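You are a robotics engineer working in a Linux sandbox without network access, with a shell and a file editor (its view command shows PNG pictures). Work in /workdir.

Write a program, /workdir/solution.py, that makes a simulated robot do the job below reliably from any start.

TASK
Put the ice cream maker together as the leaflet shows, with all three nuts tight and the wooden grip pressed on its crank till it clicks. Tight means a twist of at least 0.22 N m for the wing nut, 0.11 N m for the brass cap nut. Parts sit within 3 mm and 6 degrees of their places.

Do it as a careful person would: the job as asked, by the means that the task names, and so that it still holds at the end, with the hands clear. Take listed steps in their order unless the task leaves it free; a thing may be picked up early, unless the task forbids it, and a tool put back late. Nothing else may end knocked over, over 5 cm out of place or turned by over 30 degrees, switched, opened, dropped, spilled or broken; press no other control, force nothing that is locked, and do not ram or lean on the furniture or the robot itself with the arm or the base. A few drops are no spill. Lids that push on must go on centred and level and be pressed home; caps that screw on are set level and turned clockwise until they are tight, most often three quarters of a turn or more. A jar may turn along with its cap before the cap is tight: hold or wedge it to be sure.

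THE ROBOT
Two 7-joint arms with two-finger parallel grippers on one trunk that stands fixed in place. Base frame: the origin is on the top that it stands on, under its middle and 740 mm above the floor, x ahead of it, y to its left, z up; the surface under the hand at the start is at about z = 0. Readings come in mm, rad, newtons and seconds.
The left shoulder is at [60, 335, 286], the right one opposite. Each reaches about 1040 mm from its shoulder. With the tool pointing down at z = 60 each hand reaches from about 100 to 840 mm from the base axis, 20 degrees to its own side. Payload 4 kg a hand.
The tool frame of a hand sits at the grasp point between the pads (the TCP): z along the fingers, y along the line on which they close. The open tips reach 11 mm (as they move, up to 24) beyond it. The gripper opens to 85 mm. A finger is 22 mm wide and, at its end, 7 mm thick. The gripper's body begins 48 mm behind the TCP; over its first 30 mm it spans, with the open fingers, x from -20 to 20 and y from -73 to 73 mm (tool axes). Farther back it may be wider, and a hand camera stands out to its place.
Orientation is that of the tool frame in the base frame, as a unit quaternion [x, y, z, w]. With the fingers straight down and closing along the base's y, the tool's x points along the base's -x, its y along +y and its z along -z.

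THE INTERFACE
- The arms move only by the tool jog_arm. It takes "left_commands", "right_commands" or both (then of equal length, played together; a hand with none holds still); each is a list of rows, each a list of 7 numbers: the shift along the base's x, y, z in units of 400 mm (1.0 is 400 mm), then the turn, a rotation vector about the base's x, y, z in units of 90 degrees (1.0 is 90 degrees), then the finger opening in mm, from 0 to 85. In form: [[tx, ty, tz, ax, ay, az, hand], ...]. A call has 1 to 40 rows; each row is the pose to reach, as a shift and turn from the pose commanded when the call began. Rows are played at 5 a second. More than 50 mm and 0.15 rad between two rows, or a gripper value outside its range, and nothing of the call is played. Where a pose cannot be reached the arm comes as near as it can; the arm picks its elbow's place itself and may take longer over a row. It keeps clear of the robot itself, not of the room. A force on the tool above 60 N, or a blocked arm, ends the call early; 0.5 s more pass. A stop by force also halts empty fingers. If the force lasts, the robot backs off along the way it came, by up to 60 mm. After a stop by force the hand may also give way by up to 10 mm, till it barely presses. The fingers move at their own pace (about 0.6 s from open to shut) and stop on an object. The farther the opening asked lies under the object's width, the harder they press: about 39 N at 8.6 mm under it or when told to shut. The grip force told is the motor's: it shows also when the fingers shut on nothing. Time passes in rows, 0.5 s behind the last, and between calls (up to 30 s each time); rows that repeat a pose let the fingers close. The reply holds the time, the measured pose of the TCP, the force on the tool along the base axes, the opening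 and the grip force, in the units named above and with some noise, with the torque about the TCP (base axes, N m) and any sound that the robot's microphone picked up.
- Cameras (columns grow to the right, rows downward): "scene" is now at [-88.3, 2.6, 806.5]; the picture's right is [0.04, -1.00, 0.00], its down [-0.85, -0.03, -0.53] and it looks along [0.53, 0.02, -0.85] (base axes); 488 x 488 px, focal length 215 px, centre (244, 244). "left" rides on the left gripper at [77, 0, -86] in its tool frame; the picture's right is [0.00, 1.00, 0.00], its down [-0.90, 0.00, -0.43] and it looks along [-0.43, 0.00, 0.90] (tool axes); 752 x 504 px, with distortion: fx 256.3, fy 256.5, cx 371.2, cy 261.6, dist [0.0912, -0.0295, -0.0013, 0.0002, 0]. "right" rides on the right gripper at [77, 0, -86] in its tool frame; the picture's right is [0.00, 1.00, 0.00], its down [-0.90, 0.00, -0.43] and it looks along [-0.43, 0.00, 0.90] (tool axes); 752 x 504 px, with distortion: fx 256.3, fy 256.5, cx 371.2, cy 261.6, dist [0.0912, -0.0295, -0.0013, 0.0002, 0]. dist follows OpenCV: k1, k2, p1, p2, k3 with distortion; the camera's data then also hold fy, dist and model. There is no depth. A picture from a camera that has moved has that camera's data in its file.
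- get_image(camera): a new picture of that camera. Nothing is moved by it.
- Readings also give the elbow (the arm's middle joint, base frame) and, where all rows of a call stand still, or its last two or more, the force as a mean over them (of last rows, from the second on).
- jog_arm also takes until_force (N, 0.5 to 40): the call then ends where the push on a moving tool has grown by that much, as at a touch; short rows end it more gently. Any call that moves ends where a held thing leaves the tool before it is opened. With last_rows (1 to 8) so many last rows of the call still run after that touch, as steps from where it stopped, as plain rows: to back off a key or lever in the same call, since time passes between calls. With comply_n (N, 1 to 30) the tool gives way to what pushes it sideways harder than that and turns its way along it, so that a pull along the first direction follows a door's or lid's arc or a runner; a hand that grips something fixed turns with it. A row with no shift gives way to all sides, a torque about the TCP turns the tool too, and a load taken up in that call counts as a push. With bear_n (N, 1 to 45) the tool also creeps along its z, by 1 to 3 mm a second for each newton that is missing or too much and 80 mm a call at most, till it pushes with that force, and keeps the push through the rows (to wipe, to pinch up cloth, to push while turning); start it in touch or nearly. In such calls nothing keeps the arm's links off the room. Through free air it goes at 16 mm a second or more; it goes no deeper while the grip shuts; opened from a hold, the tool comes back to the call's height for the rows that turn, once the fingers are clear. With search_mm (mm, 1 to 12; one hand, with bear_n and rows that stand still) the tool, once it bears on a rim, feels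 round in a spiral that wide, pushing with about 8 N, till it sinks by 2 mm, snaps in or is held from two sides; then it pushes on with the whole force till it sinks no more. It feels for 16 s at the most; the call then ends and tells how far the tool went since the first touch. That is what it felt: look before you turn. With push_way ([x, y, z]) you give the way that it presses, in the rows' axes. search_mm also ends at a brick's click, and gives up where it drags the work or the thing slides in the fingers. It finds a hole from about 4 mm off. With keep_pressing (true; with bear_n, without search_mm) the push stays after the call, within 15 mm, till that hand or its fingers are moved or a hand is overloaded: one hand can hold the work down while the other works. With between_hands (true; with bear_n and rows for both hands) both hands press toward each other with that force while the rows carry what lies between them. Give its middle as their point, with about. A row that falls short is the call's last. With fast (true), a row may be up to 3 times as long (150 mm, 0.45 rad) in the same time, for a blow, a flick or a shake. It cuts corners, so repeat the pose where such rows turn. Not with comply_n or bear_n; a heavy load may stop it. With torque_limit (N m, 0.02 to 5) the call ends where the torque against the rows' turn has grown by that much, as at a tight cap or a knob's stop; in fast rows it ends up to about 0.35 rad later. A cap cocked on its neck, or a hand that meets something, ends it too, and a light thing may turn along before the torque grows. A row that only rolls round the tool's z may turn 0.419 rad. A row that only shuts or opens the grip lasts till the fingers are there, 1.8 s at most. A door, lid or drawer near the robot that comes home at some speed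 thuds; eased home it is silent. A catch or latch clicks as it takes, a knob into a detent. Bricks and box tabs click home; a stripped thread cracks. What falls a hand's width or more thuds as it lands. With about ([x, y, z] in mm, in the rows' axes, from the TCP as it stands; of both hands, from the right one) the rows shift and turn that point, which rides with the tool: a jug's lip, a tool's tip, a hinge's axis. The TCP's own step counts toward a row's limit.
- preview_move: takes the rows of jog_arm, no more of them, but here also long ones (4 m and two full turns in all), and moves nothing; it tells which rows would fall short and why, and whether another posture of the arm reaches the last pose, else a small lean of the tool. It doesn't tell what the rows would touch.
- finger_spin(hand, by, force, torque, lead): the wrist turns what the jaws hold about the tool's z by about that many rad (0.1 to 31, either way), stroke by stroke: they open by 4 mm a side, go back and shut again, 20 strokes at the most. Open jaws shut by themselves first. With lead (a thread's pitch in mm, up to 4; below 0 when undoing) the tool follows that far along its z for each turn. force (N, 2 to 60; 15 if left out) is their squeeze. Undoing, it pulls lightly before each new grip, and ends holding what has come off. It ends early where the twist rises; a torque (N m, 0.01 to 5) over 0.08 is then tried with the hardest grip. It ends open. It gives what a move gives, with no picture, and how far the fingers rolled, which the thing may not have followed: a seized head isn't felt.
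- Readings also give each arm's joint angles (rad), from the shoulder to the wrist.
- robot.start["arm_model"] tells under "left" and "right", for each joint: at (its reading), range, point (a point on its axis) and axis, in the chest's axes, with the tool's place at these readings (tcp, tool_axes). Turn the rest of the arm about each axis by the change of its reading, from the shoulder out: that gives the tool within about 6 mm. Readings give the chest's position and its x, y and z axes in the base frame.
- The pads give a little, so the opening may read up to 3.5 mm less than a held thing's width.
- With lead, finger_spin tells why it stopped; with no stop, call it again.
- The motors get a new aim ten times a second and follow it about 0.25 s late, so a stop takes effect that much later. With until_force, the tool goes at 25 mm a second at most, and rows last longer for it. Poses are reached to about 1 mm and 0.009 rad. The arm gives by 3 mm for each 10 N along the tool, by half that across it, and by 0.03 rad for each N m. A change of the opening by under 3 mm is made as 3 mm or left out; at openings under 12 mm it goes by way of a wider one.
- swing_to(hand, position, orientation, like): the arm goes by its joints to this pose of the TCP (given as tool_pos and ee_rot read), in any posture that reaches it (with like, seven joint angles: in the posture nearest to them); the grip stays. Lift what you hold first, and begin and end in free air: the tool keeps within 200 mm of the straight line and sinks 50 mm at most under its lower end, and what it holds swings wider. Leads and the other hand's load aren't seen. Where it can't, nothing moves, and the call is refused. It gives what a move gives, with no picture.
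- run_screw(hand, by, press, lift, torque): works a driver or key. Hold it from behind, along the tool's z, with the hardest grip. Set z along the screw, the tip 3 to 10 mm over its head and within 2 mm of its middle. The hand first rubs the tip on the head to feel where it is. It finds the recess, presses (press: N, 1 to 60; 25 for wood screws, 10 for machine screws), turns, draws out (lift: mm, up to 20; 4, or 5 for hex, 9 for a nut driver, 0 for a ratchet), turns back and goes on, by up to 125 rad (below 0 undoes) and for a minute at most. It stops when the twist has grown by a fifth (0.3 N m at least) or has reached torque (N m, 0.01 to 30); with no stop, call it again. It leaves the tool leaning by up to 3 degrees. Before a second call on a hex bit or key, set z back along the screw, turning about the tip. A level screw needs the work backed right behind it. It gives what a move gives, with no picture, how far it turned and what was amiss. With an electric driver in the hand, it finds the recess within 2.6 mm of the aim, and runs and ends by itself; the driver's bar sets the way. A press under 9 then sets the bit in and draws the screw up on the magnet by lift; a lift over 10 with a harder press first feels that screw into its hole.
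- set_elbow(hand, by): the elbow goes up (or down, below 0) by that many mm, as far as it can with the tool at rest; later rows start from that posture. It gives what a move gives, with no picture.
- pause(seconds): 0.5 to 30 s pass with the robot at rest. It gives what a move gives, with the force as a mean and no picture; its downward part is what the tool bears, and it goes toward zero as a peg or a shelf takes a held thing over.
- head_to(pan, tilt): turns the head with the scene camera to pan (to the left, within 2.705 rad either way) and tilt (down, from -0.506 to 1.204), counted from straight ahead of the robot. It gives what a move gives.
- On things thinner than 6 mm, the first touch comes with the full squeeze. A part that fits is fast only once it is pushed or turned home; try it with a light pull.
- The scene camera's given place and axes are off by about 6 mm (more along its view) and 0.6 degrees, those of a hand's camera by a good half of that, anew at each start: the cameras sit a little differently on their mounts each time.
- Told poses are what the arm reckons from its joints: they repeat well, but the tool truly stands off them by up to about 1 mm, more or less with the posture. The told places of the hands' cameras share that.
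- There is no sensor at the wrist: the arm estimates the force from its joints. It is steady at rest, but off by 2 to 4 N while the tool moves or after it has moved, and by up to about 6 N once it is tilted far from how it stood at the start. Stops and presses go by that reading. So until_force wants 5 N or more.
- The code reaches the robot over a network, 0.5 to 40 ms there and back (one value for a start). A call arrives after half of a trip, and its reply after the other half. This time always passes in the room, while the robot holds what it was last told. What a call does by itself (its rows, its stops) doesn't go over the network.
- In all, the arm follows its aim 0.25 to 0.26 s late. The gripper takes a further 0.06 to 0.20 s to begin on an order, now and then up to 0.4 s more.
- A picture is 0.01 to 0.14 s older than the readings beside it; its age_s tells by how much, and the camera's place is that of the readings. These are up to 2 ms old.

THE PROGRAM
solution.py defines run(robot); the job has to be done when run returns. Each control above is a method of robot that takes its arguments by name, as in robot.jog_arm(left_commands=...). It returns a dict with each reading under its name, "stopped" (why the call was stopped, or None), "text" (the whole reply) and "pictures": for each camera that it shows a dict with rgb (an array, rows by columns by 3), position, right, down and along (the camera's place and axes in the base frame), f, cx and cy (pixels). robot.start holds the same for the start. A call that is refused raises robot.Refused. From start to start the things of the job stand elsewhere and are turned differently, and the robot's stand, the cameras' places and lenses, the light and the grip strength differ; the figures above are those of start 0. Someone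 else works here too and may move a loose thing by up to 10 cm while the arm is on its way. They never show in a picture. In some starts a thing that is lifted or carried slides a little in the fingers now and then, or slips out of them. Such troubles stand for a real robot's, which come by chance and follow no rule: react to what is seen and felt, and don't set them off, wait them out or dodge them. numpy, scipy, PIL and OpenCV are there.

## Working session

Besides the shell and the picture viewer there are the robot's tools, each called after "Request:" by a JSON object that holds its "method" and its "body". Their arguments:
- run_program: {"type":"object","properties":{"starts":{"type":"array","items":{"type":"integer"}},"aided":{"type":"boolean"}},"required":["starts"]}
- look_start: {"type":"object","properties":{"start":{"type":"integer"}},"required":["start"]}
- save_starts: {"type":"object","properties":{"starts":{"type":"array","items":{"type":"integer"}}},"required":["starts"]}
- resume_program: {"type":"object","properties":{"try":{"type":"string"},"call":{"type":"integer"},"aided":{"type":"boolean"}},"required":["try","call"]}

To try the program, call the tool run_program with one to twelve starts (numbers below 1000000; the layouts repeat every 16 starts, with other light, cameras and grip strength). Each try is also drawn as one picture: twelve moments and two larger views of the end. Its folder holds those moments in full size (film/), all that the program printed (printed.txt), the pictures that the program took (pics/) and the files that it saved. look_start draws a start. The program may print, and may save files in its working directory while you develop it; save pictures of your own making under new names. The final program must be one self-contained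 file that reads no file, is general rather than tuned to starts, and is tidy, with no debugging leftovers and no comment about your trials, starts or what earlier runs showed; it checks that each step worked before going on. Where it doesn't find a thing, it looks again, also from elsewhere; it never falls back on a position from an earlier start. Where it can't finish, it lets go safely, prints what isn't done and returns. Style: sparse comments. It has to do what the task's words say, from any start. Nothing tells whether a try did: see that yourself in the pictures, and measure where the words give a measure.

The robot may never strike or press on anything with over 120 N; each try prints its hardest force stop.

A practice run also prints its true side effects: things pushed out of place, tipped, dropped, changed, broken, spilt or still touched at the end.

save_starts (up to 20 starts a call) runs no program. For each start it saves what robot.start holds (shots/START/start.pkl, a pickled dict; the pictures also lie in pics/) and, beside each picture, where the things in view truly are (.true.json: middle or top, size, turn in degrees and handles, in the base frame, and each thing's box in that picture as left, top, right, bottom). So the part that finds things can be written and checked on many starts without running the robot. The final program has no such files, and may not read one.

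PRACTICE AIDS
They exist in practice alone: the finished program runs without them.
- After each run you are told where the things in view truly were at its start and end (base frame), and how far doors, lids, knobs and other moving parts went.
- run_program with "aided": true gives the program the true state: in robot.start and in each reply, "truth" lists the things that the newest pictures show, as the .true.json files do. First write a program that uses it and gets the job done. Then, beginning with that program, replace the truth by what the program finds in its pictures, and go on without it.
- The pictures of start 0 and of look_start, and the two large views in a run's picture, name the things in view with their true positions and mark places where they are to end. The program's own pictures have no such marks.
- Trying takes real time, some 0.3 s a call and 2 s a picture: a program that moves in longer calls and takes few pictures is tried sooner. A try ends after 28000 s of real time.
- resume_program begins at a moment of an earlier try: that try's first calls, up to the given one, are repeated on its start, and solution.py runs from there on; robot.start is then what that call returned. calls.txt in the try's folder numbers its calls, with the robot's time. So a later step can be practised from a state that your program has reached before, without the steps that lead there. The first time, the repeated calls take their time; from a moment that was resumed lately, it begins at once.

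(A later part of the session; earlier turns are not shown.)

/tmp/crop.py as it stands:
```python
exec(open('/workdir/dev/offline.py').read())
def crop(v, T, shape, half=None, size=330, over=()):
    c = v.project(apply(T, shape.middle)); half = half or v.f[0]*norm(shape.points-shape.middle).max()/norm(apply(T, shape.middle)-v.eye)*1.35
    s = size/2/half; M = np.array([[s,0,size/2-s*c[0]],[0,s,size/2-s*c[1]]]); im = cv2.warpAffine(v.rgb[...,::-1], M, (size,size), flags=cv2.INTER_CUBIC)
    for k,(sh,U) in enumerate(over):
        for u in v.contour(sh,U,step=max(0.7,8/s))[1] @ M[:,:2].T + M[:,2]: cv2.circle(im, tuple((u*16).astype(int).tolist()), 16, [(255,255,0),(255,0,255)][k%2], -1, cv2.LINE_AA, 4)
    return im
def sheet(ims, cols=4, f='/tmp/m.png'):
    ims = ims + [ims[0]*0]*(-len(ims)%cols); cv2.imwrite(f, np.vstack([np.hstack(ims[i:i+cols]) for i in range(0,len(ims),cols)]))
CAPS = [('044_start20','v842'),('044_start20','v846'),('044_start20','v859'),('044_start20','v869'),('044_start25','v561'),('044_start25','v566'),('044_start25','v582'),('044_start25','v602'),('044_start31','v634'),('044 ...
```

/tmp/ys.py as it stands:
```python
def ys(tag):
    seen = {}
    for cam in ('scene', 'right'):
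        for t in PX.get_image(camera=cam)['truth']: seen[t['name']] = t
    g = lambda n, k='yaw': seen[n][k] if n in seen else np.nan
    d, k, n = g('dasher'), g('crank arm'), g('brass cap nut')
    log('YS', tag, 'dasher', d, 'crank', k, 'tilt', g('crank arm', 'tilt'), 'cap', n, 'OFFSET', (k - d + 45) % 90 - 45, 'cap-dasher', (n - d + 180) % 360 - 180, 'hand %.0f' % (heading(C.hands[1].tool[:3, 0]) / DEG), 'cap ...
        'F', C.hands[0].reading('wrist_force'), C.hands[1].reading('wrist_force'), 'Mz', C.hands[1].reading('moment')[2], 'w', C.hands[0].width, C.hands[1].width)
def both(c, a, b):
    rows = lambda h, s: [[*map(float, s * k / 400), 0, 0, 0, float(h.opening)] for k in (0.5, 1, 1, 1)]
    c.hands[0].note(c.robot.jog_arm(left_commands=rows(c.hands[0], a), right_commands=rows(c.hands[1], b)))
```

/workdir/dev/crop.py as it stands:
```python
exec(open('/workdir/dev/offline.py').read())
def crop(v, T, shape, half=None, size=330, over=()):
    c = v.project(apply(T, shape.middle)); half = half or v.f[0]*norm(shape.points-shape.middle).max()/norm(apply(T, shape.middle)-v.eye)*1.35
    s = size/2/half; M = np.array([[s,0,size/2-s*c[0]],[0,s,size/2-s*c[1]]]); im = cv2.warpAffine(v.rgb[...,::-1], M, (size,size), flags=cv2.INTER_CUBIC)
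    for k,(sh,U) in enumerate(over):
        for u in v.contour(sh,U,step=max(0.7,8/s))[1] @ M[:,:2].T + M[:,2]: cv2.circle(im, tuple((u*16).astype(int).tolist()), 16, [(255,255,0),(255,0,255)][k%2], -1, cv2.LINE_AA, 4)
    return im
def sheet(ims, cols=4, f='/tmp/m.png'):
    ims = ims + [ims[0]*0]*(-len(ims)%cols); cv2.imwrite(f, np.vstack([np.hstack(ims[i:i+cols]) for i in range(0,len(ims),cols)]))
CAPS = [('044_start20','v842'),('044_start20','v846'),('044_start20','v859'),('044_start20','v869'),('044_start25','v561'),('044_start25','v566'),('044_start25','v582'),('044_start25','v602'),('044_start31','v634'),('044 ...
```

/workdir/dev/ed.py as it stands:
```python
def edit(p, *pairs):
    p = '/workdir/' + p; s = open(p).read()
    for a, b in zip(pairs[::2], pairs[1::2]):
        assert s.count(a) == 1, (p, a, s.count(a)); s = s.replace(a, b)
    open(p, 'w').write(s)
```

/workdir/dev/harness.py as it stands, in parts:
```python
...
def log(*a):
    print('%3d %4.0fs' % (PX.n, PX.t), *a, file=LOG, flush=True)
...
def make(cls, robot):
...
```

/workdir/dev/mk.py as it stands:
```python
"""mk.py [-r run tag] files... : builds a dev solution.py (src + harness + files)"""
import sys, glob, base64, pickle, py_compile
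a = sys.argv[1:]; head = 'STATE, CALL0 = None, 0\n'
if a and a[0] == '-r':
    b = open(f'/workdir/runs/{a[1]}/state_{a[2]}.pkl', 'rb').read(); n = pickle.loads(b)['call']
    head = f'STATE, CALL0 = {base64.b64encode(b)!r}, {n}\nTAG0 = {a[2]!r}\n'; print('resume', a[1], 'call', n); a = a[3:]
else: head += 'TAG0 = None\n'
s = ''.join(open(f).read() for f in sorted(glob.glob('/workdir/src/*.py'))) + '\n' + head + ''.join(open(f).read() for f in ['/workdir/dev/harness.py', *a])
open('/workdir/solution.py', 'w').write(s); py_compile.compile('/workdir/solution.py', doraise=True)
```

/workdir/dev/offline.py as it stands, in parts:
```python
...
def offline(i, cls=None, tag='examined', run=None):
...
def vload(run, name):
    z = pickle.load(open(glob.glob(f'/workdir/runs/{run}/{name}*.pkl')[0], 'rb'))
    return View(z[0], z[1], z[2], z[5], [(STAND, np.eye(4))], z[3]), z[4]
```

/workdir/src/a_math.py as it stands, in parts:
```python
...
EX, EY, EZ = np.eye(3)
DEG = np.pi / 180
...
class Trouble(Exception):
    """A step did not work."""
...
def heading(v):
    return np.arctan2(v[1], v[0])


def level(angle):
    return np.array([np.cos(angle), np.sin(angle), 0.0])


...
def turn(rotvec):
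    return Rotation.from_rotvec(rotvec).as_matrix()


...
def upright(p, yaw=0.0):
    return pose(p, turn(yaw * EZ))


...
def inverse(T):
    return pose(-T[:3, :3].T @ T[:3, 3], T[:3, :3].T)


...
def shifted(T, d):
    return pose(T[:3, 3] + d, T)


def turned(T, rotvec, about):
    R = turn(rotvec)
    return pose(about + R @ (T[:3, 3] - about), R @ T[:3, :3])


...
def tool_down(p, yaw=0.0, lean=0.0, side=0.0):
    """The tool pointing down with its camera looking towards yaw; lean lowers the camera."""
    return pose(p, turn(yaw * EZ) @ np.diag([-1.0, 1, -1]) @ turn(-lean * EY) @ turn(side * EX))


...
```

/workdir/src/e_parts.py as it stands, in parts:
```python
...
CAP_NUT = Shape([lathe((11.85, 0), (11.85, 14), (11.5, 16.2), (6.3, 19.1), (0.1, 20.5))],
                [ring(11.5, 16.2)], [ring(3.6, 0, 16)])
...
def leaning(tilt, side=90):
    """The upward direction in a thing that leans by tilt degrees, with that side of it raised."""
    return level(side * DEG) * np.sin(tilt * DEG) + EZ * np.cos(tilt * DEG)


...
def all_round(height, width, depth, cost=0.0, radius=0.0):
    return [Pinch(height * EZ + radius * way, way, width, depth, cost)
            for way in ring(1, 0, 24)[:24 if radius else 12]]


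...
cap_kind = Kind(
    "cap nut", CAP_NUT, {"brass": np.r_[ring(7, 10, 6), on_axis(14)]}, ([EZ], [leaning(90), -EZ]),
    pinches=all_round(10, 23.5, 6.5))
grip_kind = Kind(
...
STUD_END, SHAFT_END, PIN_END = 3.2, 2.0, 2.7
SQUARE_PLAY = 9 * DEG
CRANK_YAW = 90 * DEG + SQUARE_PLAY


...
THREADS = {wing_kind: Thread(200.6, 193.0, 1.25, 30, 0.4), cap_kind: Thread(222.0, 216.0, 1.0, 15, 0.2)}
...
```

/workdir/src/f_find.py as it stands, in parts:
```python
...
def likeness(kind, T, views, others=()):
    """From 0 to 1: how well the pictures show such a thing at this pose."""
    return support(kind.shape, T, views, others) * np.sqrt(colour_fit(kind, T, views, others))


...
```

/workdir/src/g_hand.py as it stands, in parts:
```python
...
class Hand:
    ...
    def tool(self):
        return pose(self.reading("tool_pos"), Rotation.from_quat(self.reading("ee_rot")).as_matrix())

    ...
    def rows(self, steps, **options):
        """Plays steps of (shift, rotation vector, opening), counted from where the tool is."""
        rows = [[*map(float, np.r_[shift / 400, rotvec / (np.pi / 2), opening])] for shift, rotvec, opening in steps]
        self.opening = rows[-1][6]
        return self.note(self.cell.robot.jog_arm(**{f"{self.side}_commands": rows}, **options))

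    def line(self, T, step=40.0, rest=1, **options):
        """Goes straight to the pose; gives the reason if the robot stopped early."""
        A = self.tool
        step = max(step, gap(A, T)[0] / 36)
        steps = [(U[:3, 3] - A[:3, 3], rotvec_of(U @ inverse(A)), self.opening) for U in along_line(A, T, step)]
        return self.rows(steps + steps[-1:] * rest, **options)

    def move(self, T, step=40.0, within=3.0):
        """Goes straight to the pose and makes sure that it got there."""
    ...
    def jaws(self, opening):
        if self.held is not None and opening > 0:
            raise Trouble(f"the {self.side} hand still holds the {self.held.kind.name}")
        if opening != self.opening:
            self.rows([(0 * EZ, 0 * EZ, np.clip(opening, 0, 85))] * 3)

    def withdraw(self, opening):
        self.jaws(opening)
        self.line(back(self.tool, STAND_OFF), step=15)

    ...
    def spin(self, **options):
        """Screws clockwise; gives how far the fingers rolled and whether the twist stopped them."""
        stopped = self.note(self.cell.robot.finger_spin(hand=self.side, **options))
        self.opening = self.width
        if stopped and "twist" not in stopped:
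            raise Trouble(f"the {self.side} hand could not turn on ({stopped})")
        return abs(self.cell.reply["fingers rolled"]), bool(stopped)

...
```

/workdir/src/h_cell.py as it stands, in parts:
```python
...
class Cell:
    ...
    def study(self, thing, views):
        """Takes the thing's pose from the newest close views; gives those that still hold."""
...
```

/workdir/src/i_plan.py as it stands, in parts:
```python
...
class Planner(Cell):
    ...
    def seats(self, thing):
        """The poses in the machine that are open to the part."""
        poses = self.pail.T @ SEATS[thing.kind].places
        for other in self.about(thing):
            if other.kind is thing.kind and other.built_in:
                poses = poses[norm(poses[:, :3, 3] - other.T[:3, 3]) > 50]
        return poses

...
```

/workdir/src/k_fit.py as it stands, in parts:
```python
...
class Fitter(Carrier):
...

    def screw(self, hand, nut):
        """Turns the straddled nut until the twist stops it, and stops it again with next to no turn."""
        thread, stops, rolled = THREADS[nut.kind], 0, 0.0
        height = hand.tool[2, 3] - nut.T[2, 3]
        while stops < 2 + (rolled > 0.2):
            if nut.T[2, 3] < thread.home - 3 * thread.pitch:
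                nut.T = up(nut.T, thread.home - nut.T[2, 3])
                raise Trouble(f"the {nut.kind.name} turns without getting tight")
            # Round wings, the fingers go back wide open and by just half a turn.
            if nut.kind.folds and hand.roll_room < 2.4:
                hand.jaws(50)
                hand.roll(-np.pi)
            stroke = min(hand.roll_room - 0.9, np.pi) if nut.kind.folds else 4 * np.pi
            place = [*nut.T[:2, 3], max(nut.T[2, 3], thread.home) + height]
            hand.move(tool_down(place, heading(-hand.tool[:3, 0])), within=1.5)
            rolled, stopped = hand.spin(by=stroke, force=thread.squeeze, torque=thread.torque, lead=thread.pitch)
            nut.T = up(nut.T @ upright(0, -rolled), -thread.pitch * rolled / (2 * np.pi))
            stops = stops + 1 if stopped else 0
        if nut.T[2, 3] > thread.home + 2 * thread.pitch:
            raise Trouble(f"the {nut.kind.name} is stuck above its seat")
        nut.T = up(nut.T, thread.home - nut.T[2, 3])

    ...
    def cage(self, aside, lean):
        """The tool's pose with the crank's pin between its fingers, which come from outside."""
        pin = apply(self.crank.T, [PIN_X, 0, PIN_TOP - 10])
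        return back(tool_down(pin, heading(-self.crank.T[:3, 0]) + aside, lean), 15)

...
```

```bash
cd /workdir && cat /tmp/ys.py > /tmp/x34.py; cat >> /tmp/x34.py <<'E'
def run(robot):
    global C
    c = C = make(Job, robot); holder, hand = c.hands; holder.opening, hand.opening = 15, 46
    try:
        def lift(z): holder.rows([(z * EZ, 0 * EZ, 0)] * 3)
        holder.jaws(0); ys('gripped'); T0 = hand.tool; total = 0; stops = 0
        for by in [np.pi / 2, np.pi / 2, 3 * np.pi, 4 * np.pi, 2 * np.pi, np.pi] + [np.pi / 3] * 10:
            hand.move(tool_down(T0[:3, 3] - min(total / 2 / np.pi, 6) * EZ, heading(-hand.tool[:3, 0])), within=1.5)
            rolled, stopped = hand.spin(by=by, force=15, torque=0.2, lead=1); total += rolled; ys('spun %.0f %s z %.1f' % (total / DEG, stopped, holder.tool[2, 3]))
            if stopped:
                stops += 1
                if stops == 5: break
                lift(1.5)
        holder.jaws(15); ys('open')
        hand.spin(by=1, force=15, torque=0.2, lead=1); ys('spun')
    except Exception: log(traceback.format_exc()[-900:])
E
python3 dev/mk.py -r 044_start25 s7 /tmp/x34.py
```

```text
resume 044_start25 call 555
```

Request:
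{"method": "resume_program", "body": {"try": "044_start25", "call": 618, "aided": true}}

```text
start 25: the program ran to its end; ended at 1907 s after 73 calls; force stops 0; side effects: none; picture: runs/050_start25/film.png
truly, at the start (base frame, mm): ice cream pail middle [382.0, -28.0, 104.0], turned 135.0 degrees; cream can middle [187.0, 113.0, 79.0], turned 126.0 degrees; dasher middle [158.0, 283.0, 36.0], turned 122.0 degrees; can lid middle [536.0, -192.0, 21.0], turned -132.0 degrees; cross frame middle [722.0, -192.0, 29.0], turned -135.0 degrees; crank arm middle [655.0, -82.0, 26.0], turned -159.0 degrees; wing nut middle [577.0, 111.0, 8.0], turned 28.0 degrees; wing nut middle [794.0, -211.0, 8.0], turned -102.0 degrees; brass cap nut middle [559.0, 56.0, 10.0], turned -126.0 degrees; crank grip middle [798.0, -49.0, 17.0], turned 30.0 degrees; ice cream maker leaflet middle [437.0, -412.0, 133.0], turned 140.0 degrees; ice cream parts board middle [279.0, 251.0, 9.0], turned 135.0 degrees; ice cream parts board middle [661.0, -131.0, 9.0], turned 135.0 degrees
truly, at the end (base frame, mm): ice cream pail middle [385.0, -23.0, 104.0], turned 129.0 degrees; cream can middle [384.0, -24.0, 89.0], turned -1.0 degrees; dasher middle [385.0, -23.0, 123.0], turned -58.0 degrees; can lid middle [385.0, -22.0, 166.0], turned 68.0 degrees; cross frame middle [385.0, -22.0, 192.0], turned -52.0 degrees; crank arm middle [408.0, 1.0, 221.0], turned 45.0 degrees; wing nut middle [453.0, -109.0, 205.0], turned 58.0 degrees; wing nut middle [316.0, 63.0, 205.0], turned -178.0 degrees; brass cap nut middle [385.0, -21.0, 226.0], turned -88.0 degrees; crank grip middle [798.0, -49.0, 17.0], turned 30.0 degrees; ice cream parts board middle [279.0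, 251.0, 9.0], turned 135.0 degrees; ice cream parts board middle [661.0, -131.0, 9.0], turned 135.0 degrees; ice cream maker leaflet middle [437.0, -412.0, 133.0], turned 140.0 degrees
```

```bash
cd /workdir; grep -v finger_spin runs/050_start25/log.txt | sed 's/.*YS//; s/crankz.*F \[/F [/; s/  */ /g' | cut -c1-170
```

```text
 gripped dasher -43.0 crank 47.0 tilt 7 cap -73.0 OFFSET 0.0 cap-dasher -30.0 hand 143 capz [222.0, 242.0] F [-0.8 -2.1 -1.3] [ 0. -1.8 2.3] Mz 0.08 w 7.4 46.4
 spun 90 False z 234.5 dasher -43.0 crank 47.0 tilt 7 cap -162.0 OFFSET 0.0 cap-dasher -119.0 hand 53 capz [222.0, 242.0] F [-0.7 -2.5 -1.2] [ 1.2 -1.8 0.2] Mz -0.06 w 7.
 spun 180 False z 234.5 dasher -43.0 crank 47.0 tilt 7 cap 108.0 OFFSET 0.0 cap-dasher 151.0 hand -37 capz [222.0, 242.0] F [-0.4 -2.5 -0.8] [-1.2 -1.2 -0.2] Mz 0.02 w 7.
 spun 720 False z 234.5 dasher -44.0 crank 47.0 tilt 7 cap -69.0 OFFSET 1.0 cap-dasher -25.0 hand -37 capz [220.0, 240.0] F [ 0.2 -1.8 -1.7] [-0.7 -0.7 0.7] Mz 0.01 w 7.4
 spun 1440 False z 234.7 dasher -43.0 crank 47.0 tilt 7 cap -62.0 OFFSET 0.0 cap-dasher -19.0 hand -37 capz [219.0, 239.0] F [ 0.2 -1.9 -0.8] [-0.7 -1.1 0.6] Mz -0.14 w 7
 spun 1800 False z 235.4 dasher -44.0 crank 47.0 tilt 5 cap -61.0 OFFSET 1.0 cap-dasher -17.0 hand -37 capz [218.0, 239.0] F [ 0.7 -2.3 1.6] [ 1.1 -0.5 -0.1] Mz -0.06 w 7
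 spun 1980 False z 236.5 dasher -44.0 crank 47.0 tilt 4 cap 120.0 OFFSET 1.0 cap-dasher 164.0 hand -36 capz [217.0, 238.0] F [ 0.6 -2.9 3.6] [-0.2 -1.9 0.7] Mz 0.08 w 7.4
 spun 2040 False z 237.0 dasher -44.0 crank 47.0 tilt 3 cap 67.0 OFFSET 1.0 cap-dasher 111.0 hand -97 capz [217.0, 237.0] F [ 0.4 -2.8 4.4] [ 1. -1. -1.] Mz -0.01 w 7.4 3
 spun 2100 False z 237.2 dasher -44.0 crank 47.0 tilt 3 cap 20.0 OFFSET 1.0 cap-dasher 64.0 hand -156 capz [217.0, 237.0] F [-0.2 -3.1 5.5] [ 0.9 -1.8 0. ] Mz 0.04 w 7.4 
 spun 2128 True z 237.3 dasher -44.0 crank 47.0 tilt 3 cap 3.0 OFFSET 1.0 cap-dasher 47.0 hand -107 capz [216.0, 237.0] F [-1.4 -2.7 5.9] [ 1.2 -2.8 0.3] Mz 0.0 w 7.4 35.
 spun 2188 False z 237.7 dasher -43.0 crank 48.0 tilt 2 cap -42.0 OFFSET 1.0 cap-dasher 1.0 hand -167 capz [216.0, 237.0] F [-1.4 -3.7 4.6] [-1. -3.1 1.6] Mz -0.17 w 7.4 
 spun 2229 True z 238.1 dasher -50.0 crank 47.0 tilt 2 cap -77.0 OFFSET 7.0 cap-dasher -27.0 hand -122 capz [216.0, 237.0] F [-2.1 -3. 4. ] [ 1.5 -0.2 -0.2] Mz 0.21 w 7.4
 spun 2237 True z 238.3 dasher -54.0 crank 48.0 tilt 1 cap -83.0 OFFSET 12.0 cap-dasher -29.0 hand -138 capz [216.0, 237.0] F [-1.5 -2.9 1.5] [ 0.6 -2.8 -0.3] Mz 0.09 w 7
 spun 2239 True z 238.5 dasher -54.0 crank 48.0 tilt 1 cap -83.0 OFFSET 12.0 cap-dasher -29.0 hand -145 capz [216.0, 237.0] F [-1.9 -4.4 -1.5] [-0.5 0.5 0.6] Mz 0.01 w 7.
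 spun 2261 True z 239.6 dasher -54.0 crank 48.0 tilt 1 cap -84.0 OFFSET 12.0 cap-dasher -30.0 hand -173 capz [217.0, 237.0] F [-2. -4.8 -3.6] [-2. -1.7 1.7] Mz -0.15 w 7.
 open dasher -54.0 crank 48.0 tilt 1 cap -84.0 OFFSET 12.0 cap-dasher -30.0 hand -173 capz [216.0, 236.0] F [-1.5 -3.2 -1.8] [-2. -1.9 1.7] Mz -0.16 w 14.4 36.3
 spun dasher -58.0 crank 45.0 tilt 1 cap -88.0 OFFSET 13.0 cap-dasher -30.0 hand -134 capz [216.0, 236.0] F [ 0.6 -3.4 -2.6] [ 1. -1.5 0. ] Mz 0.06 w 14.4 35.5
```

```bash
cd /workdir && cat /tmp/ys.py > /tmp/x35.py; cat >> /tmp/x35.py <<'E'
def run(robot):
    global C
    c = C = make(Job, robot); holder, hand = c.hands; holder.opening, hand.opening = 15, 46
    try:
        T0 = hand.tool; total = 0; stops = 0; ys('start')
        for by in [4 * np.pi, 4 * np.pi, np.pi, np.pi] + [np.pi / 3] * 4 + [np.pi / 6] * 12:
            hand.move(tool_down(T0[:3, 3] - min(total / 2 / np.pi, 6) * EZ, heading(-hand.tool[:3, 0])), within=1.5)
            rolled, stopped = hand.spin(by=by, force=15, torque=0.2, lead=1); total += rolled; ys('spun %.0f %s' % (total / DEG, stopped))
            if stopped:
                stops += 1
                if stops == 2: break
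    except Exception: log(traceback.format_exc()[-900:])
E
python3 dev/mk.py -r 044_start25 s7 /tmp/x35.py
```

```text
resume 044_start25 call 555
```

Request:
{"method": "resume_program", "body": {"try": "044_start25", "call": 618, "aided": true}}

```text
start 25: the program ran to its end; ended at 1883 s after 71 calls; force stops 0; side effects: none; picture: runs/051_start25/film.png
truly, at the start (base frame, mm): ice cream pail middle [382.0, -28.0, 104.0], turned 135.0 degrees; cream can middle [187.0, 113.0, 79.0], turned 126.0 degrees; dasher middle [158.0, 283.0, 36.0], turned 122.0 degrees; can lid middle [536.0, -192.0, 21.0], turned -132.0 degrees; cross frame middle [722.0, -192.0, 29.0], turned -135.0 degrees; crank arm middle [655.0, -82.0, 26.0], turned -159.0 degrees; wing nut middle [577.0, 111.0, 8.0], turned 28.0 degrees; wing nut middle [794.0, -211.0, 8.0], turned -102.0 degrees; brass cap nut middle [559.0, 56.0, 10.0], turned -126.0 degrees; crank grip middle [798.0, -49.0, 17.0], turned 30.0 degrees; ice cream maker leaflet middle [437.0, -412.0, 133.0], turned 140.0 degrees; ice cream parts board middle [279.0, 251.0, 9.0], turned 135.0 degrees; ice cream parts board middle [661.0, -131.0, 9.0], turned 135.0 degrees
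truly, at the end (base frame, mm): ice cream pail middle [385.0, -23.0, 104.0], turned 129.0 degrees; cream can middle [385.0, -23.0, 89.0], turned -1.0 degrees; dasher middle [385.0, -22.0, 123.0], turned -55.0 degrees; can lid middle [385.0, -22.0, 166.0], turned 69.0 degrees; cross frame middle [385.0, -22.0, 192.0], turned -52.0 degrees; crank arm middle [408.0, 1.0, 222.0], turned 45.0 degrees; wing nut middle [453.0, -109.0, 205.0], turned 58.0 degrees; wing nut middle [316.0, 63.0, 205.0], turned -178.0 degrees; brass cap nut middle [385.0, -21.0, 226.0], turned -178.0 degrees; crank grip middle [798.0, -49.0, 17.0], turned 30.0 degrees; ice cream parts board middle [279.0, 251.0, 9.0], turned 135.0 degrees; ice cream parts board middle [661.0, -131.0, 9.0], turned 135.0 degrees; ice cream maker leaflet middle [437.0, -412.0, 133.0], turned 140.0 degrees
```

```bash
cd /workdir; grep -v finger_spin runs/051_start25/log.txt | sed 's/.*YS//; s/ F \[.*//; s/  */ /g' | cut -c1-170
```

```text
 start dasher -44.0 crank 47.0 tilt 7 cap -74.0 OFFSET 1.0 cap-dasher -30.0 hand 143 capz [222.0, 242.0] crankz [196.0, 243.0] dz [20.0, 227.0]
 spun 720 False dasher -54.0 crank 44.0 tilt 1 cap -73.0 OFFSET 8.0 cap-dasher -19.0 hand -37 capz [220.0, 240.0] crankz [202.0, 240.0] dz [20.0, 227.0]
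 spun 1440 False dasher -55.0 crank 44.0 tilt 0 cap -70.0 OFFSET 9.0 cap-dasher -15.0 hand -36 capz [218.0, 238.0] crankz [204.0, 240.0] dz [20.0, 227.0]
 spun 1620 False dasher -55.0 crank 44.0 tilt 1 cap 109.0 OFFSET 9.0 cap-dasher 164.0 hand -36 capz [218.0, 238.0] crankz [203.0, 240.0] dz [20.0, 227.0]
 spun 1800 False dasher -55.0 crank 44.0 tilt 1 cap -71.0 OFFSET 9.0 cap-dasher -16.0 hand -36 capz [217.0, 237.0] crankz [203.0, 240.0] dz [20.0, 227.0]
 spun 1860 False dasher -55.0 crank 44.0 tilt 1 cap -131.0 OFFSET 9.0 cap-dasher -76.0 hand -96 capz [217.0, 237.0] crankz [203.0, 240.0] dz [20.0, 227.0]
 spun 1920 False dasher -54.0 crank 44.0 tilt 1 cap 169.0 OFFSET 8.0 cap-dasher -137.0 hand -156 capz [217.0, 237.0] crankz [203.0, 240.0] dz [20.0, 227.0]
 spun 1980 False dasher -55.0 crank 44.0 tilt 1 cap 108.0 OFFSET 9.0 cap-dasher 163.0 hand -161 capz [217.0, 237.0] crankz [203.0, 240.0] dz [20.0, 227.0]
 spun 2040 False dasher -55.0 crank 44.0 tilt 0 cap 49.0 OFFSET 9.0 cap-dasher 104.0 hand -166 capz [217.0, 237.0] crankz [203.0, 240.0] dz [20.0, 227.0]
 spun 2070 False dasher -54.0 crank 44.0 tilt 1 cap 19.0 OFFSET 8.0 cap-dasher 73.0 hand -135 capz [216.0, 237.0] crankz [203.0, 240.0] dz [20.0, 227.0]
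 spun 2100 False dasher -55.0 crank 44.0 tilt 1 cap -11.0 OFFSET 9.0 cap-dasher 44.0 hand -165 capz [216.0, 237.0] crankz [203.0, 240.0] dz [20.0, 227.0]
 spun 2130 False dasher -55.0 crank 44.0 tilt 1 cap -41.0 OFFSET 9.0 cap-dasher 14.0 hand -134 capz [216.0, 236.0] crankz [203.0, 240.0] dz [20.0, 227.0]
 spun 2160 False dasher -55.0 crank 44.0 tilt 0 cap -70.0 OFFSET 9.0 cap-dasher -15.0 hand -164 capz [216.0, 236.0] crankz [203.0, 240.0] dz [20.0, 227.0]
 spun 2190 False dasher -55.0 crank 45.0 tilt 0 cap -100.0 OFFSET 10.0 cap-dasher -45.0 hand -139 capz [216.0, 236.0] crankz [203.0, 240.0] dz [20.0, 227.0]
 spun 2220 False dasher -55.0 crank 45.0 tilt 0 cap -129.0 OFFSET 10.0 cap-dasher -74.0 hand -169 capz [216.0, 236.0] crankz [203.0, 240.0] dz [20.0, 227.0]
 spun 2250 False dasher -55.0 crank 45.0 tilt 0 cap -144.0 OFFSET 10.0 cap-dasher -89.0 hand -138 capz [216.0, 236.0] crankz [203.0, 240.0] dz [20.0, 227.0]
 spun 2268 True dasher -55.0 crank 45.0 tilt 0 cap -174.0 OFFSET 10.0 cap-dasher -119.0 hand -172 capz [216.0, 236.0] crankz [203.0, 240.0] dz [20.0, 227.0]
 spun 2286 True dasher -55.0 crank 45.0 tilt 0 cap -178.0 OFFSET 10.0 cap-dasher -123.0 hand -132 capz [216.0, 236.0] crankz [203.0, 240.0] dz [20.0, 227.0]
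```

```bash
cd /workdir && cat /tmp/ys.py > /tmp/x36.py; cat >> /tmp/x36.py <<'E'
def run(robot):
    global C
    c = C = make(Job, robot); holder, hand = c.hands; holder.opening, hand.opening = 15, 46
    try:
        def go(v): holder.rows([(v * s, 0 * EZ, 0) for s in (0.5, 1, 1, 1)])
        T0 = hand.tool; total = 0; stops = 0; holder.jaws(0); out = level(47 * DEG)
        for k, by in enumerate([2 * np.pi, 4 * np.pi, 4 * np.pi, np.pi] + [np.pi / 3] * 2 + [np.pi / 6] * 10):
            if k == 1: go(4 * out); ys('pulled'); go(7 * EZ); ys('lifted')
            hand.move(tool_down([*hand.tool[:2, 3], T0[2, 3] - min(total / 2 / np.pi, 6)], heading(-hand.tool[:3, 0])), within=1.5)
            rolled, stopped = hand.spin(by=by, force=15, torque=0.2, lead=1); total += rolled; ys('spun %.0f %s %s' % (total / DEG, stopped, holder.tool[:3, 3]))
            if stopped:
                stops += 1
                if stops == 2: break
        holder.jaws(15); ys('open')
    except Exception: log(traceback.format_exc()[-900:])
E
python3 dev/mk.py -r 044_start25 s7 /tmp/x36.py
```

```text
resume 044_start25 call 555
```

Request:
{"method": "resume_program", "body": {"try": "044_start25", "call": 618, "aided": true}}

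```text
start 25: the program ran to its end; ended at 1854 s after 62 calls; force stops 0; side effects: none; picture: runs/052_start25/film.png
truly, at the start (base frame, mm): ice cream pail middle [382.0, -28.0, 104.0], turned 135.0 degrees; cream can middle [187.0, 113.0, 79.0], turned 126.0 degrees; dasher middle [158.0, 283.0, 36.0], turned 122.0 degrees; can lid middle [536.0, -192.0, 21.0], turned -132.0 degrees; cross frame middle [722.0, -192.0, 29.0], turned -135.0 degrees; crank arm middle [655.0, -82.0, 26.0], turned -159.0 degrees; wing nut middle [577.0, 111.0, 8.0], turned 28.0 degrees; wing nut middle [794.0, -211.0, 8.0], turned -102.0 degrees; brass cap nut middle [559.0, 56.0, 10.0], turned -126.0 degrees; crank grip middle [798.0, -49.0, 17.0], turned 30.0 degrees; ice cream maker leaflet middle [437.0, -412.0, 133.0], turned 140.0 degrees; ice cream parts board middle [279.0, 251.0, 9.0], turned 135.0 degrees; ice cream parts board middle [661.0, -131.0, 9.0], turned 135.0 degrees
truly, at the end (base frame, mm): ice cream pail middle [385.0, -22.0, 104.0], turned 128.0 degrees; cream can middle [385.0, -22.0, 89.0], turned -1.0 degrees; dasher middle [385.0, -21.0, 123.0], turned -42.0 degrees; can lid middle [385.0, -21.0, 166.0], turned 68.0 degrees; cross frame middle [385.0, -22.0, 192.0], turned -52.0 degrees; crank arm middle [407.0, 4.0, 222.0], turned 48.0 degrees; wing nut middle [454.0, -109.0, 205.0], turned 58.0 degrees; wing nut middle [317.0, 64.0, 205.0], turned -178.0 degrees; brass cap nut middle [386.0, -21.0, 226.0], turned -162.0 degrees; crank grip middle [798.0, -49.0, 17.0], turned 30.0 degrees; ice cream parts board middle [279.0, 251.0, 9.0], turned 135.0 degrees; ice cream parts board middle [661.0, -131.0, 9.0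], turned 135.0 degrees; ice cream maker leaflet middle [437.0, -412.0, 133.0], turned 140.0 degrees
```

```bash
cd /workdir; grep -v finger_spin runs/052_start25/log.txt | sed 's/.*YS//; s/hand.*F \[/F [/; s/\] \[.*/]/; s/  */ /g' | cut -c1-170
```

```text
 spun 360 False [435.4 37.8 234.5] dasher -43.0 crank 47.0 tilt 7 cap -73.0 OFFSET 0.0 cap-dasher -30.0 F [-1.2 -2.4 -0.8]
 pulled dasher -43.0 crank 47.0 tilt 7 cap -73.0 OFFSET 0.0 cap-dasher -30.0 F [-4. -5.6 -1.5]
 lifted dasher -42.0 crank 48.0 tilt 4 cap -72.0 OFFSET 0.0 cap-dasher -30.0 F [-4.1 -6.1 -3.3]
 spun 1080 False [435.2 38.6 240.3] dasher -42.0 crank 48.0 tilt 3 cap -70.0 OFFSET 0.0 cap-dasher -28.0 F [-4.1 -6.7 -2.4]
 spun 1800 False [435. 38.6 240.3] dasher -42.0 crank 48.0 tilt 1 cap -67.0 OFFSET 0.0 cap-dasher -25.0 F [-4.3 -6.9 -2.8]
 spun 1980 False [435.1 38.6 240.2] dasher -42.0 crank 48.0 tilt 1 cap 113.0 OFFSET 0.0 cap-dasher 155.0 F [-4.2 -7.1 -3. ]
 spun 2040 False [435. 38.6 240.2] dasher -42.0 crank 48.0 tilt 1 cap 53.0 OFFSET 0.0 cap-dasher 95.0 F [-4.3 -7.1 -3.2]
 spun 2100 False [435.1 38.5 240.2] dasher -42.0 crank 48.0 tilt 1 cap -7.0 OFFSET 0.0 cap-dasher 35.0 F [-4.3 -7.4 -3.1]
 spun 2130 False [435.1 38.6 240.1] dasher -42.0 crank 48.0 tilt 1 cap -36.0 OFFSET 0.0 cap-dasher 6.0 F [-4.7 -7.3 -3.3]
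 spun 2160 False [435.1 38.6 240.3] dasher -42.0 crank 48.0 tilt 1 cap -66.0 OFFSET 0.0 cap-dasher -24.0 F [-4.7 -7.3 -2.7]
 spun 2190 False [435.2 38.6 240.2] dasher -42.0 crank 48.0 tilt 1 cap -96.0 OFFSET 0.0 cap-dasher -54.0 F [-4.6 -7.5 -3. ]
 spun 2220 False [435.3 38.6 240.3] dasher -42.0 crank 48.0 tilt 1 cap -125.0 OFFSET 0.0 cap-dasher -83.0 F [-4.5 -7.4 -2.8]
 spun 2250 False [435.5 38.5 240.1] dasher -43.0 crank 48.0 tilt 0 cap -139.0 OFFSET 1.0 cap-dasher -96.0 F [-5. -7.6 -3.6]
 spun 2252 True [435.4 38.9 240.2] dasher -42.0 crank 48.0 tilt 0 cap -153.0 OFFSET 0.0 cap-dasher -111.0 F [-5.4 -7.1 -3.2]
 spun 2254 True [435.8 39.3 240.2] dasher -42.0 crank 48.0 tilt 0 cap -162.0 OFFSET 0.0 cap-dasher -120.0 F [-4.9 -5.7 -3.7]
 open dasher -42.0 crank 48.0 tilt 0 cap -162.0 OFFSET 0.0 cap-dasher -120.0 F [-1.7 -3. -1.3]
```

```bash
cd /workdir
grep -n "finger_spin" runs/052_start25/calls.txt | tail -13 | head -5 | cut -c1-60; cat /tmp/ys.py > /tmp/x37.py; cat >> /tmp/x37.py <<'E'
def run(robot):
    global C
    c = C = make(Job, robot); holder, hand = c.hands; holder.opening, hand.opening = 0, 35.5
    try:
        def go(v): holder.rows([(v * s, 0 * EZ, 0) for s in (0.5, 1, 1, 1)])
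        total = 0; stops = 0; go(LIFT * EZ); ys('lifted')
        for k, by in enumerate([np.pi * 5 / 6] + [np.pi / 6] * 8):
            rolled, stopped = hand.spin(by=by, force=15, torque=0.2, lead=1); total += rolled; ys('spun %.0f %s %s' % (total / DEG, stopped, holder.tool[:3, 3]))
            if stopped:
                stops += 1
                if stops == 2: break
    except Exception: log(traceback.format_exc()[-900:])
E
echo "LIFT = -4" > /tmp/p.py; python3 dev/mk.py -r 044_start25 s7 /tmp/x37.py /tmp/p.py
```

```text
621:621 1605.6 s finger_spin
631:631 1669.8 s finger_spin
635:635 1731.2 s finger_spin
639:639 1751.8 s finger_spin
643:643 1759.1 s finger_spin
resume 044_start25 call 555
```

Request:
{"method": "resume_program", "body": {"try": "052_start25", "call": 639, "aided": true}}

```text
start 25: the program ran to its end; ended at 1819 s after 21 calls; force stops 0; side effects: ic crank is still touched; picture: runs/053_start25/film.png
truly, at the start (base frame, mm): ice cream pail middle [382.0, -28.0, 104.0], turned 135.0 degrees; cream can middle [187.0, 113.0, 79.0], turned 126.0 degrees; dasher middle [158.0, 283.0, 36.0], turned 122.0 degrees; can lid middle [536.0, -192.0, 21.0], turned -132.0 degrees; cross frame middle [722.0, -192.0, 29.0], turned -135.0 degrees; crank arm middle [655.0, -82.0, 26.0], turned -159.0 degrees; wing nut middle [577.0, 111.0, 8.0], turned 28.0 degrees; wing nut middle [794.0, -211.0, 8.0], turned -102.0 degrees; brass cap nut middle [559.0, 56.0, 10.0], turned -126.0 degrees; crank grip middle [798.0, -49.0, 17.0], turned 30.0 degrees; ice cream maker leaflet middle [437.0, -412.0, 133.0], turned 140.0 degrees; ice cream parts board middle [279.0, 251.0, 9.0], turned 135.0 degrees; ice cream parts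 board middle [661.0, -131.0, 9.0], turned 135.0 degrees
truly, at the end (base frame, mm): ice cream pail middle [385.0, -22.0, 104.0], turned 128.0 degrees; cream can middle [384.0, -23.0, 89.0], turned -1.0 degrees; dasher middle [385.0, -22.0, 124.0], turned -43.0 degrees; can lid middle [385.0, -22.0, 166.0], turned 68.0 degrees; cross frame middle [385.0, -22.0, 192.0], turned -52.0 degrees; crank arm middle [408.0, 4.0, 221.0], turned 48.0 degrees; wing nut middle [454.0, -109.0, 205.0], turned 58.0 degrees; wing nut middle [317.0, 64.0, 205.0], turned -178.0 degrees; brass cap nut middle [386.0, -21.0, 226.0], turned -128.0 degrees; crank grip middle [798.0, -49.0, 17.0], turned 30.0 degrees; ice cream parts board middle [279.0, 251.0, 9.0], turned 135.0 degrees; ice cream parts board middle [661.0, -131.0, 9.0], turned 135.0 degrees; ice cream maker leaflet middle [437.0, -412.0, 133.0], turned 140.0 degrees
```

```bash
cd /workdir; cat > dev/ys.sh <<'E'
grep -v finger_spin /workdir/runs/$1*/log.txt | sed 's/.*YS//; s/hand.*F \[/F [/; s/\] \[.*/]/; s/  */ /g' | cut -c1-170
E
sh dev/ys.sh 053; echo "LIFT = 5" > /tmp/p.py; python3 dev/mk.py -r 044_start25 s7 /tmp/x37.py /tmp/p.py
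```

```text
 lifted dasher -42.0 crank 48.0 tilt 2 cap 113.0 OFFSET 0.0 cap-dasher 155.0 F [-5.3 -6. 0.8]
 spun 150 False [436. 38.3 238.6] dasher -43.0 crank 47.0 tilt 2 cap -37.0 OFFSET 0.0 cap-dasher 6.0 F [-5. -6.4 1.7]
 spun 180 False [436. 38.3 238.7] dasher -43.0 crank 47.0 tilt 2 cap -65.0 OFFSET 0.0 cap-dasher -22.0 F [-5.1 -6.5 1.8]
 spun 210 False [436. 38.1 238.8] dasher -43.0 crank 47.0 tilt 1 cap -89.0 OFFSET 0.0 cap-dasher -46.0 F [-4.8 -6.7 2.1]
 spun 240 False [435.8 38.4 238.8] dasher -43.0 crank 47.0 tilt 1 cap -117.0 OFFSET 0.0 cap-dasher -74.0 F [-4.6 -7.1 2.9]
 spun 257 True [435.7 39.2 238.8] dasher -43.0 crank 48.0 tilt 1 cap -128.0 OFFSET 1.0 cap-dasher -85.0 F [-4.9 -6.9 3. ]
 spun 259 True [435.8 39.4 238.7] dasher -43.0 crank 48.0 tilt 1 cap -128.0 OFFSET 1.0 cap-dasher -85.0 F [-2.9 -5.1 3.1]
resume 044_start25 call 555
```

```bash
cd /workdir && python3 - <<'E'
s=open('/tmp/x37.py').read()
s=s.replace("                if stops == 2: break\n","                if stops == 1: holder.jaws(15)\n                if stops == 3: break\n").replace("[np.pi * 5 / 6] + [np.pi / 6] * 8","[4 * np.pi] * 5")
open('/tmp/x37.py','w').write(s)
E
echo "LIFT = 6" > /tmp/p.py; python3 dev/mk.py -r 044_start25 s7 /tmp/x37.py /tmp/p.py
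```

```text
resume 044_start25 call 555
```

Request:
{"method": "resume_program", "body": {"try": "052_start25", "call": 639, "aided": true}}

```text
start 25: the program ran to its end; ended at 1818 s after 13 calls; force stops 0; side effects: none; picture: runs/054_start25/film.png
truly, at the start (base frame, mm): ice cream pail middle [382.0, -28.0, 104.0], turned 135.0 degrees; cream can middle [187.0, 113.0, 79.0], turned 126.0 degrees; dasher middle [158.0, 283.0, 36.0], turned 122.0 degrees; can lid middle [536.0, -192.0, 21.0], turned -132.0 degrees; cross frame middle [722.0, -192.0, 29.0], turned -135.0 degrees; crank arm middle [655.0, -82.0, 26.0], turned -159.0 degrees; wing nut middle [577.0, 111.0, 8.0], turned 28.0 degrees; wing nut middle [794.0, -211.0, 8.0], turned -102.0 degrees; brass cap nut middle [559.0, 56.0, 10.0], turned -126.0 degrees; crank grip middle [798.0, -49.0, 17.0], turned 30.0 degrees; ice cream maker leaflet middle [437.0, -412.0, 133.0], turned 140.0 degrees; ice cream parts board middle [279.0, 251.0, 9.0], turned 135.0 degrees; ice cream parts board middle [661.0, -131.0, 9.0], turned 135.0 degrees
truly, at the end (base frame, mm): ice cream pail middle [385.0, -22.0, 104.0], turned 128.0 degrees; cream can middle [385.0, -23.0, 89.0], turned -1.0 degrees; dasher middle [385.0, -22.0, 123.0], turned -45.0 degrees; can lid middle [385.0, -21.0, 166.0], turned 68.0 degrees; cross frame middle [385.0, -22.0, 192.0], turned -52.0 degrees; crank arm middle [408.0, 3.0, 221.0], turned 46.0 degrees; wing nut middle [454.0, -109.0, 205.0], turned 58.0 degrees; wing nut middle [317.0, 64.0, 205.0], turned -178.0 degrees; brass cap nut middle [386.0, -21.0, 226.0], turned -171.0 degrees; ice cream parts board middle [279.0,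 251.0, 9.0], turned 135.0 degrees; ice cream parts board middle [661.0, -131.0, 9.0], turned 135.0 degrees; ice cream maker leaflet middle [437.0, -412.0, 133.0], turned 140.0 degrees
```

```bash
cd /workdir && sh dev/ys.sh 054; echo "LIFT = -4" > /tmp/p.py; python3 dev/mk.py -r 044_start25 s7 /tmp/x37.py /tmp/p.py
```

```text
 lifted dasher -42.0 crank 48.0 tilt 0 cap 113.0 OFFSET 0.0 cap-dasher 155.0 F [-6.5 -7.9 -4.9]
 spun 238 True [435.2 39. 245.8] dasher -42.0 crank 48.0 tilt 0 cap -153.0 OFFSET 0.0 cap-dasher -111.0 F [-4.9 -6.1 -1.4]
 spun 249 True [434.9 38.8 245.1] dasher -45.0 crank 46.0 tilt 1 cap -163.0 OFFSET 1.0 cap-dasher -118.0 F [-0.7 -1.8 0.4]
 spun 251 True [434.9 38.8 245.1] dasher -45.0 crank 46.0 tilt 1 cap -171.0 OFFSET 1.0 cap-dasher -126.0 F [-0.7 -1.7 0.1]
resume 044_start25 call 555
```

Request:
{"method": "resume_program", "body": {"try": "052_start25", "call": 639, "aided": true}}

```text
start 25: the program ran to its end; ended at 1810 s after 13 calls; force stops 0; side effects: none; picture: runs/055_start25/film.png
truly, at the start (base frame, mm): ice cream pail middle [382.0, -28.0, 104.0], turned 135.0 degrees; cream can middle [187.0, 113.0, 79.0], turned 126.0 degrees; dasher middle [158.0, 283.0, 36.0], turned 122.0 degrees; can lid middle [536.0, -192.0, 21.0], turned -132.0 degrees; cross frame middle [722.0, -192.0, 29.0], turned -135.0 degrees; crank arm middle [655.0, -82.0, 26.0], turned -159.0 degrees; wing nut middle [577.0, 111.0, 8.0], turned 28.0 degrees; wing nut middle [794.0, -211.0, 8.0], turned -102.0 degrees; brass cap nut middle [559.0, 56.0, 10.0], turned -126.0 degrees; crank grip middle [798.0, -49.0, 17.0], turned 30.0 degrees; ice cream maker leaflet middle [437.0, -412.0, 133.0], turned 140.0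 degrees; ice cream parts board middle [279.0, 251.0, 9.0], turned 135.0 degrees; ice cream parts board middle [661.0, -131.0, 9.0], turned 135.0 degrees
truly, at the end (base frame, mm): ice cream pail middle [385.0, -23.0, 104.0], turned 128.0 degrees; cream can middle [384.0, -23.0, 89.0], turned -1.0 degrees; dasher middle [385.0, -22.0, 123.0], turned -44.0 degrees; can lid middle [385.0, -22.0, 166.0], turned 68.0 degrees; cross frame middle [385.0, -22.0, 192.0], turned -52.0 degrees; crank arm middle [408.0, 3.0, 221.0], turned 46.0 degrees; wing nut middle [454.0, -109.0, 205.0], turned 58.0 degrees; wing nut middle [317.0, 64.0, 205.0], turned -178.0 degrees; brass cap nut middle [386.0, -21.0, 226.0], turned -174.0 degrees; ice cream parts board middle [279.0, 251.0, 9.0], turned 135.0 degrees; ice cream parts board middle [661.0, -131.0, 9.0], turned 135.0 degrees; ice cream maker leaflet middle [437.0, -412.0, 133.0], turned 140.0 degrees
```

```bash
cd /workdir && sh dev/ys.sh 055
```

```text
 lifted dasher -42.0 crank 48.0 tilt 2 cap 113.0 OFFSET 0.0 cap-dasher 155.0 F [-5.3 -6. 0.8]
 spun 220 True [435.5 38.9 238.7] dasher -43.0 crank 48.0 tilt 1 cap -127.0 OFFSET 1.0 cap-dasher -84.0 F [-3.6 -6. 3.3]
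 spun 254 True [435.4 38.9 238.8] dasher -46.0 crank 45.0 tilt 1 cap -166.0 OFFSET 1.0 cap-dasher -120.0 F [ 0.7 -2.7 -0.6]
 spun 263 True [435.3 38.8 238.8] dasher -44.0 crank 46.0 tilt 1 cap -174.0 OFFSET 0.0 cap-dasher -130.0 F [ 0.4 -3.1 -0.4]
```

```bash
cd /workdir
python3 - <<'E'
exec(open('dev/ed.py').read())
edit('src/l_job.py', '''        holder.jaws(15)
        self.crank.T = self.seats(self.crank)[0]
        holder.move(self.cage(*angles), step=3, within=1.5)
        self.screw(hand, self.cap)
        # Tightening has left the crank at one end of its play on the square.
        holder.jaws(5)
        hand.jaws(0)
        holder.move(turned(holder.tool, -SQUARE_PLAY * EZ, self.cap.middle), step=2, within=1.5)
        self.crank.T = self.crank.T @ upright(0, -SQUARE_PLAY)
        hand.withdraw(50)
''', '''        holder.jaws(0)
        if holder.width < 4:
            raise Trouble("the crank's pin is not between the fingers")
        # Held level and pulled, the crank keeps the shaft's square in the middle of its play till the nut clamps it.
        droop = min(2.5 * (self.cap.T[2, 3] - THREADS[cap_kind].home), 8)
        grasp, self.crank.T = inverse(self.crank.T) @ holder.tool, self.seats(self.crank)[0]
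        holder.line(self.crank.T @ shifted(grasp, [4, 0, droop]), step=3, rest=2)
        self.screw(hand, self.cap, enough=1)
        holder.jaws(15)
        self.screw(hand, self.cap)
        hand.withdraw(50)
''')
edit('src/k_fit.py', '''    def screw(self, hand, nut):
        """Turns the straddled nut until the twist stops it, and stops it again with next to no turn."""
        thread, stops, rolled = THREADS[nut.kind], 0, 0.0
        height = hand.tool[2, 3] - nut.T[2, 3]
        while stops < 2 + (rolled > 0.2):''', '''    def screw(self, hand, nut, enough=3):
        """Turns the straddled nut until the twist has stopped it so often, or twice with next to no turn."""
        thread, stops, rolled = THREADS[nut.kind], 0, 0.0
        height = hand.tool[2, 3] - nut.T[2, 3]
        while stops < min(enough, 2 + (rolled > 0.2)):''')
edit('src/e_parts.py', '''SQUARE_PLAY = 9 * DEG
CRANK_YAW = 90 * DEG + SQUARE_PLAY
''', '''CRANK_YAW = 90 * DEG
''', '''([EZ], [leaning(90), -EZ]),
    pinches=all_round(10, 23.5, 6.5))''', '''([EZ, leaning(90), -EZ],),
    pinches=all_round(10, 23.5, 6.5))''')
E
sed -i 's/watch(Fitter, .screw., lambda r, c, h, n: /watch(Fitter, "screw", lambda r, c, h, n, **k: /' dev/job.py
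cat > /tmp/a.py <<'E'
exec(open('/tmp/crop.py').read())
import time
ims=[]
def test(run,tag,names,lay):
    c=offline(lay,Job,tag,'/workdir/runs/'+run); vs=[]; Ts=[]
    for n in names: v,T=vload(run,n); vs.append(v); Ts.append(T[0])
    c.cap.T=Ts[0]; c.cap.built_in=False; views=[]
    for v in vs:
        t=time.time(); views=c.study(c.cap,views+[v]); print(run,len(views),c.cap.T[:3,3].round(1).tolist(),c.cap.T[:3,2].round(2).tolist(),[round(likeness(cap_kind,c.cap.T,[u]),2) for u in views],'%.1fs'%(time.time()-t))
        ims.append(crop(v,c.cap.T,CAP_NUT,size=200,over=[(CAP_NUT,c.cap.T)]))
test('044_start20','s7',['v842','v846'],4)
test('044_start20','s7',['v854','v859'],4)
test('044_start20','s7',['v789','v794'],4)
test('044_start25','s7',['v561','v566'],9)
test('044_start31','s7',['v634','v639'],15)
sheet(ims,5)
E
python3 /tmp/a.py
```

```text
044_start20 1 [558.9, -56.6, 0.0] [0.0, -0.0, 1.0] [np.float64(0.88)] 0.8s
044_start20 2 [558.0, -58.2, 2.3] [-0.0, 0.19, 0.98] [np.float64(0.84), np.float64(0.63)] 0.9s
044_start20 1 [556.4, -58.5, 3.3] [0.17, 0.22, 0.96] [np.float64(0.64)] 0.5s
044_start20 2 [563.8, -64.5, 11.8] [-0.58, 0.81, 0.09] [np.float64(0.73), np.float64(0.78)] 0.8s
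044_start20 1 [564.2, -71.5, 8.0] [-0.0, -0.0, 1.0] [np.float64(0.81)] 0.5s
044_start20 2 [564.1, -71.7, 8.0] [0.0, -0.0, 1.0] [np.float64(0.78), np.float64(0.74)] 0.9s
044_start25 1 [558.8, 54.7, 0.0] [0.0, -0.0, 1.0] [np.float64(0.79)] 0.5s
044_start25 2 [559.3, 54.8, 0.0] [0.0, 0.0, 1.0] [np.float64(0.8), np.float64(0.72)] 1.0s
044_start31 1 [470.8, 65.9, 0.0] [0.0, 0.0, 1.0] [np.float64(0.81)] 0.6s
044_start31 2 [470.9, 67.1, 0.0] [0.0, 0.0, 1.0] [np.float64(0.82), np.float64(0.81)] 0.9s
```

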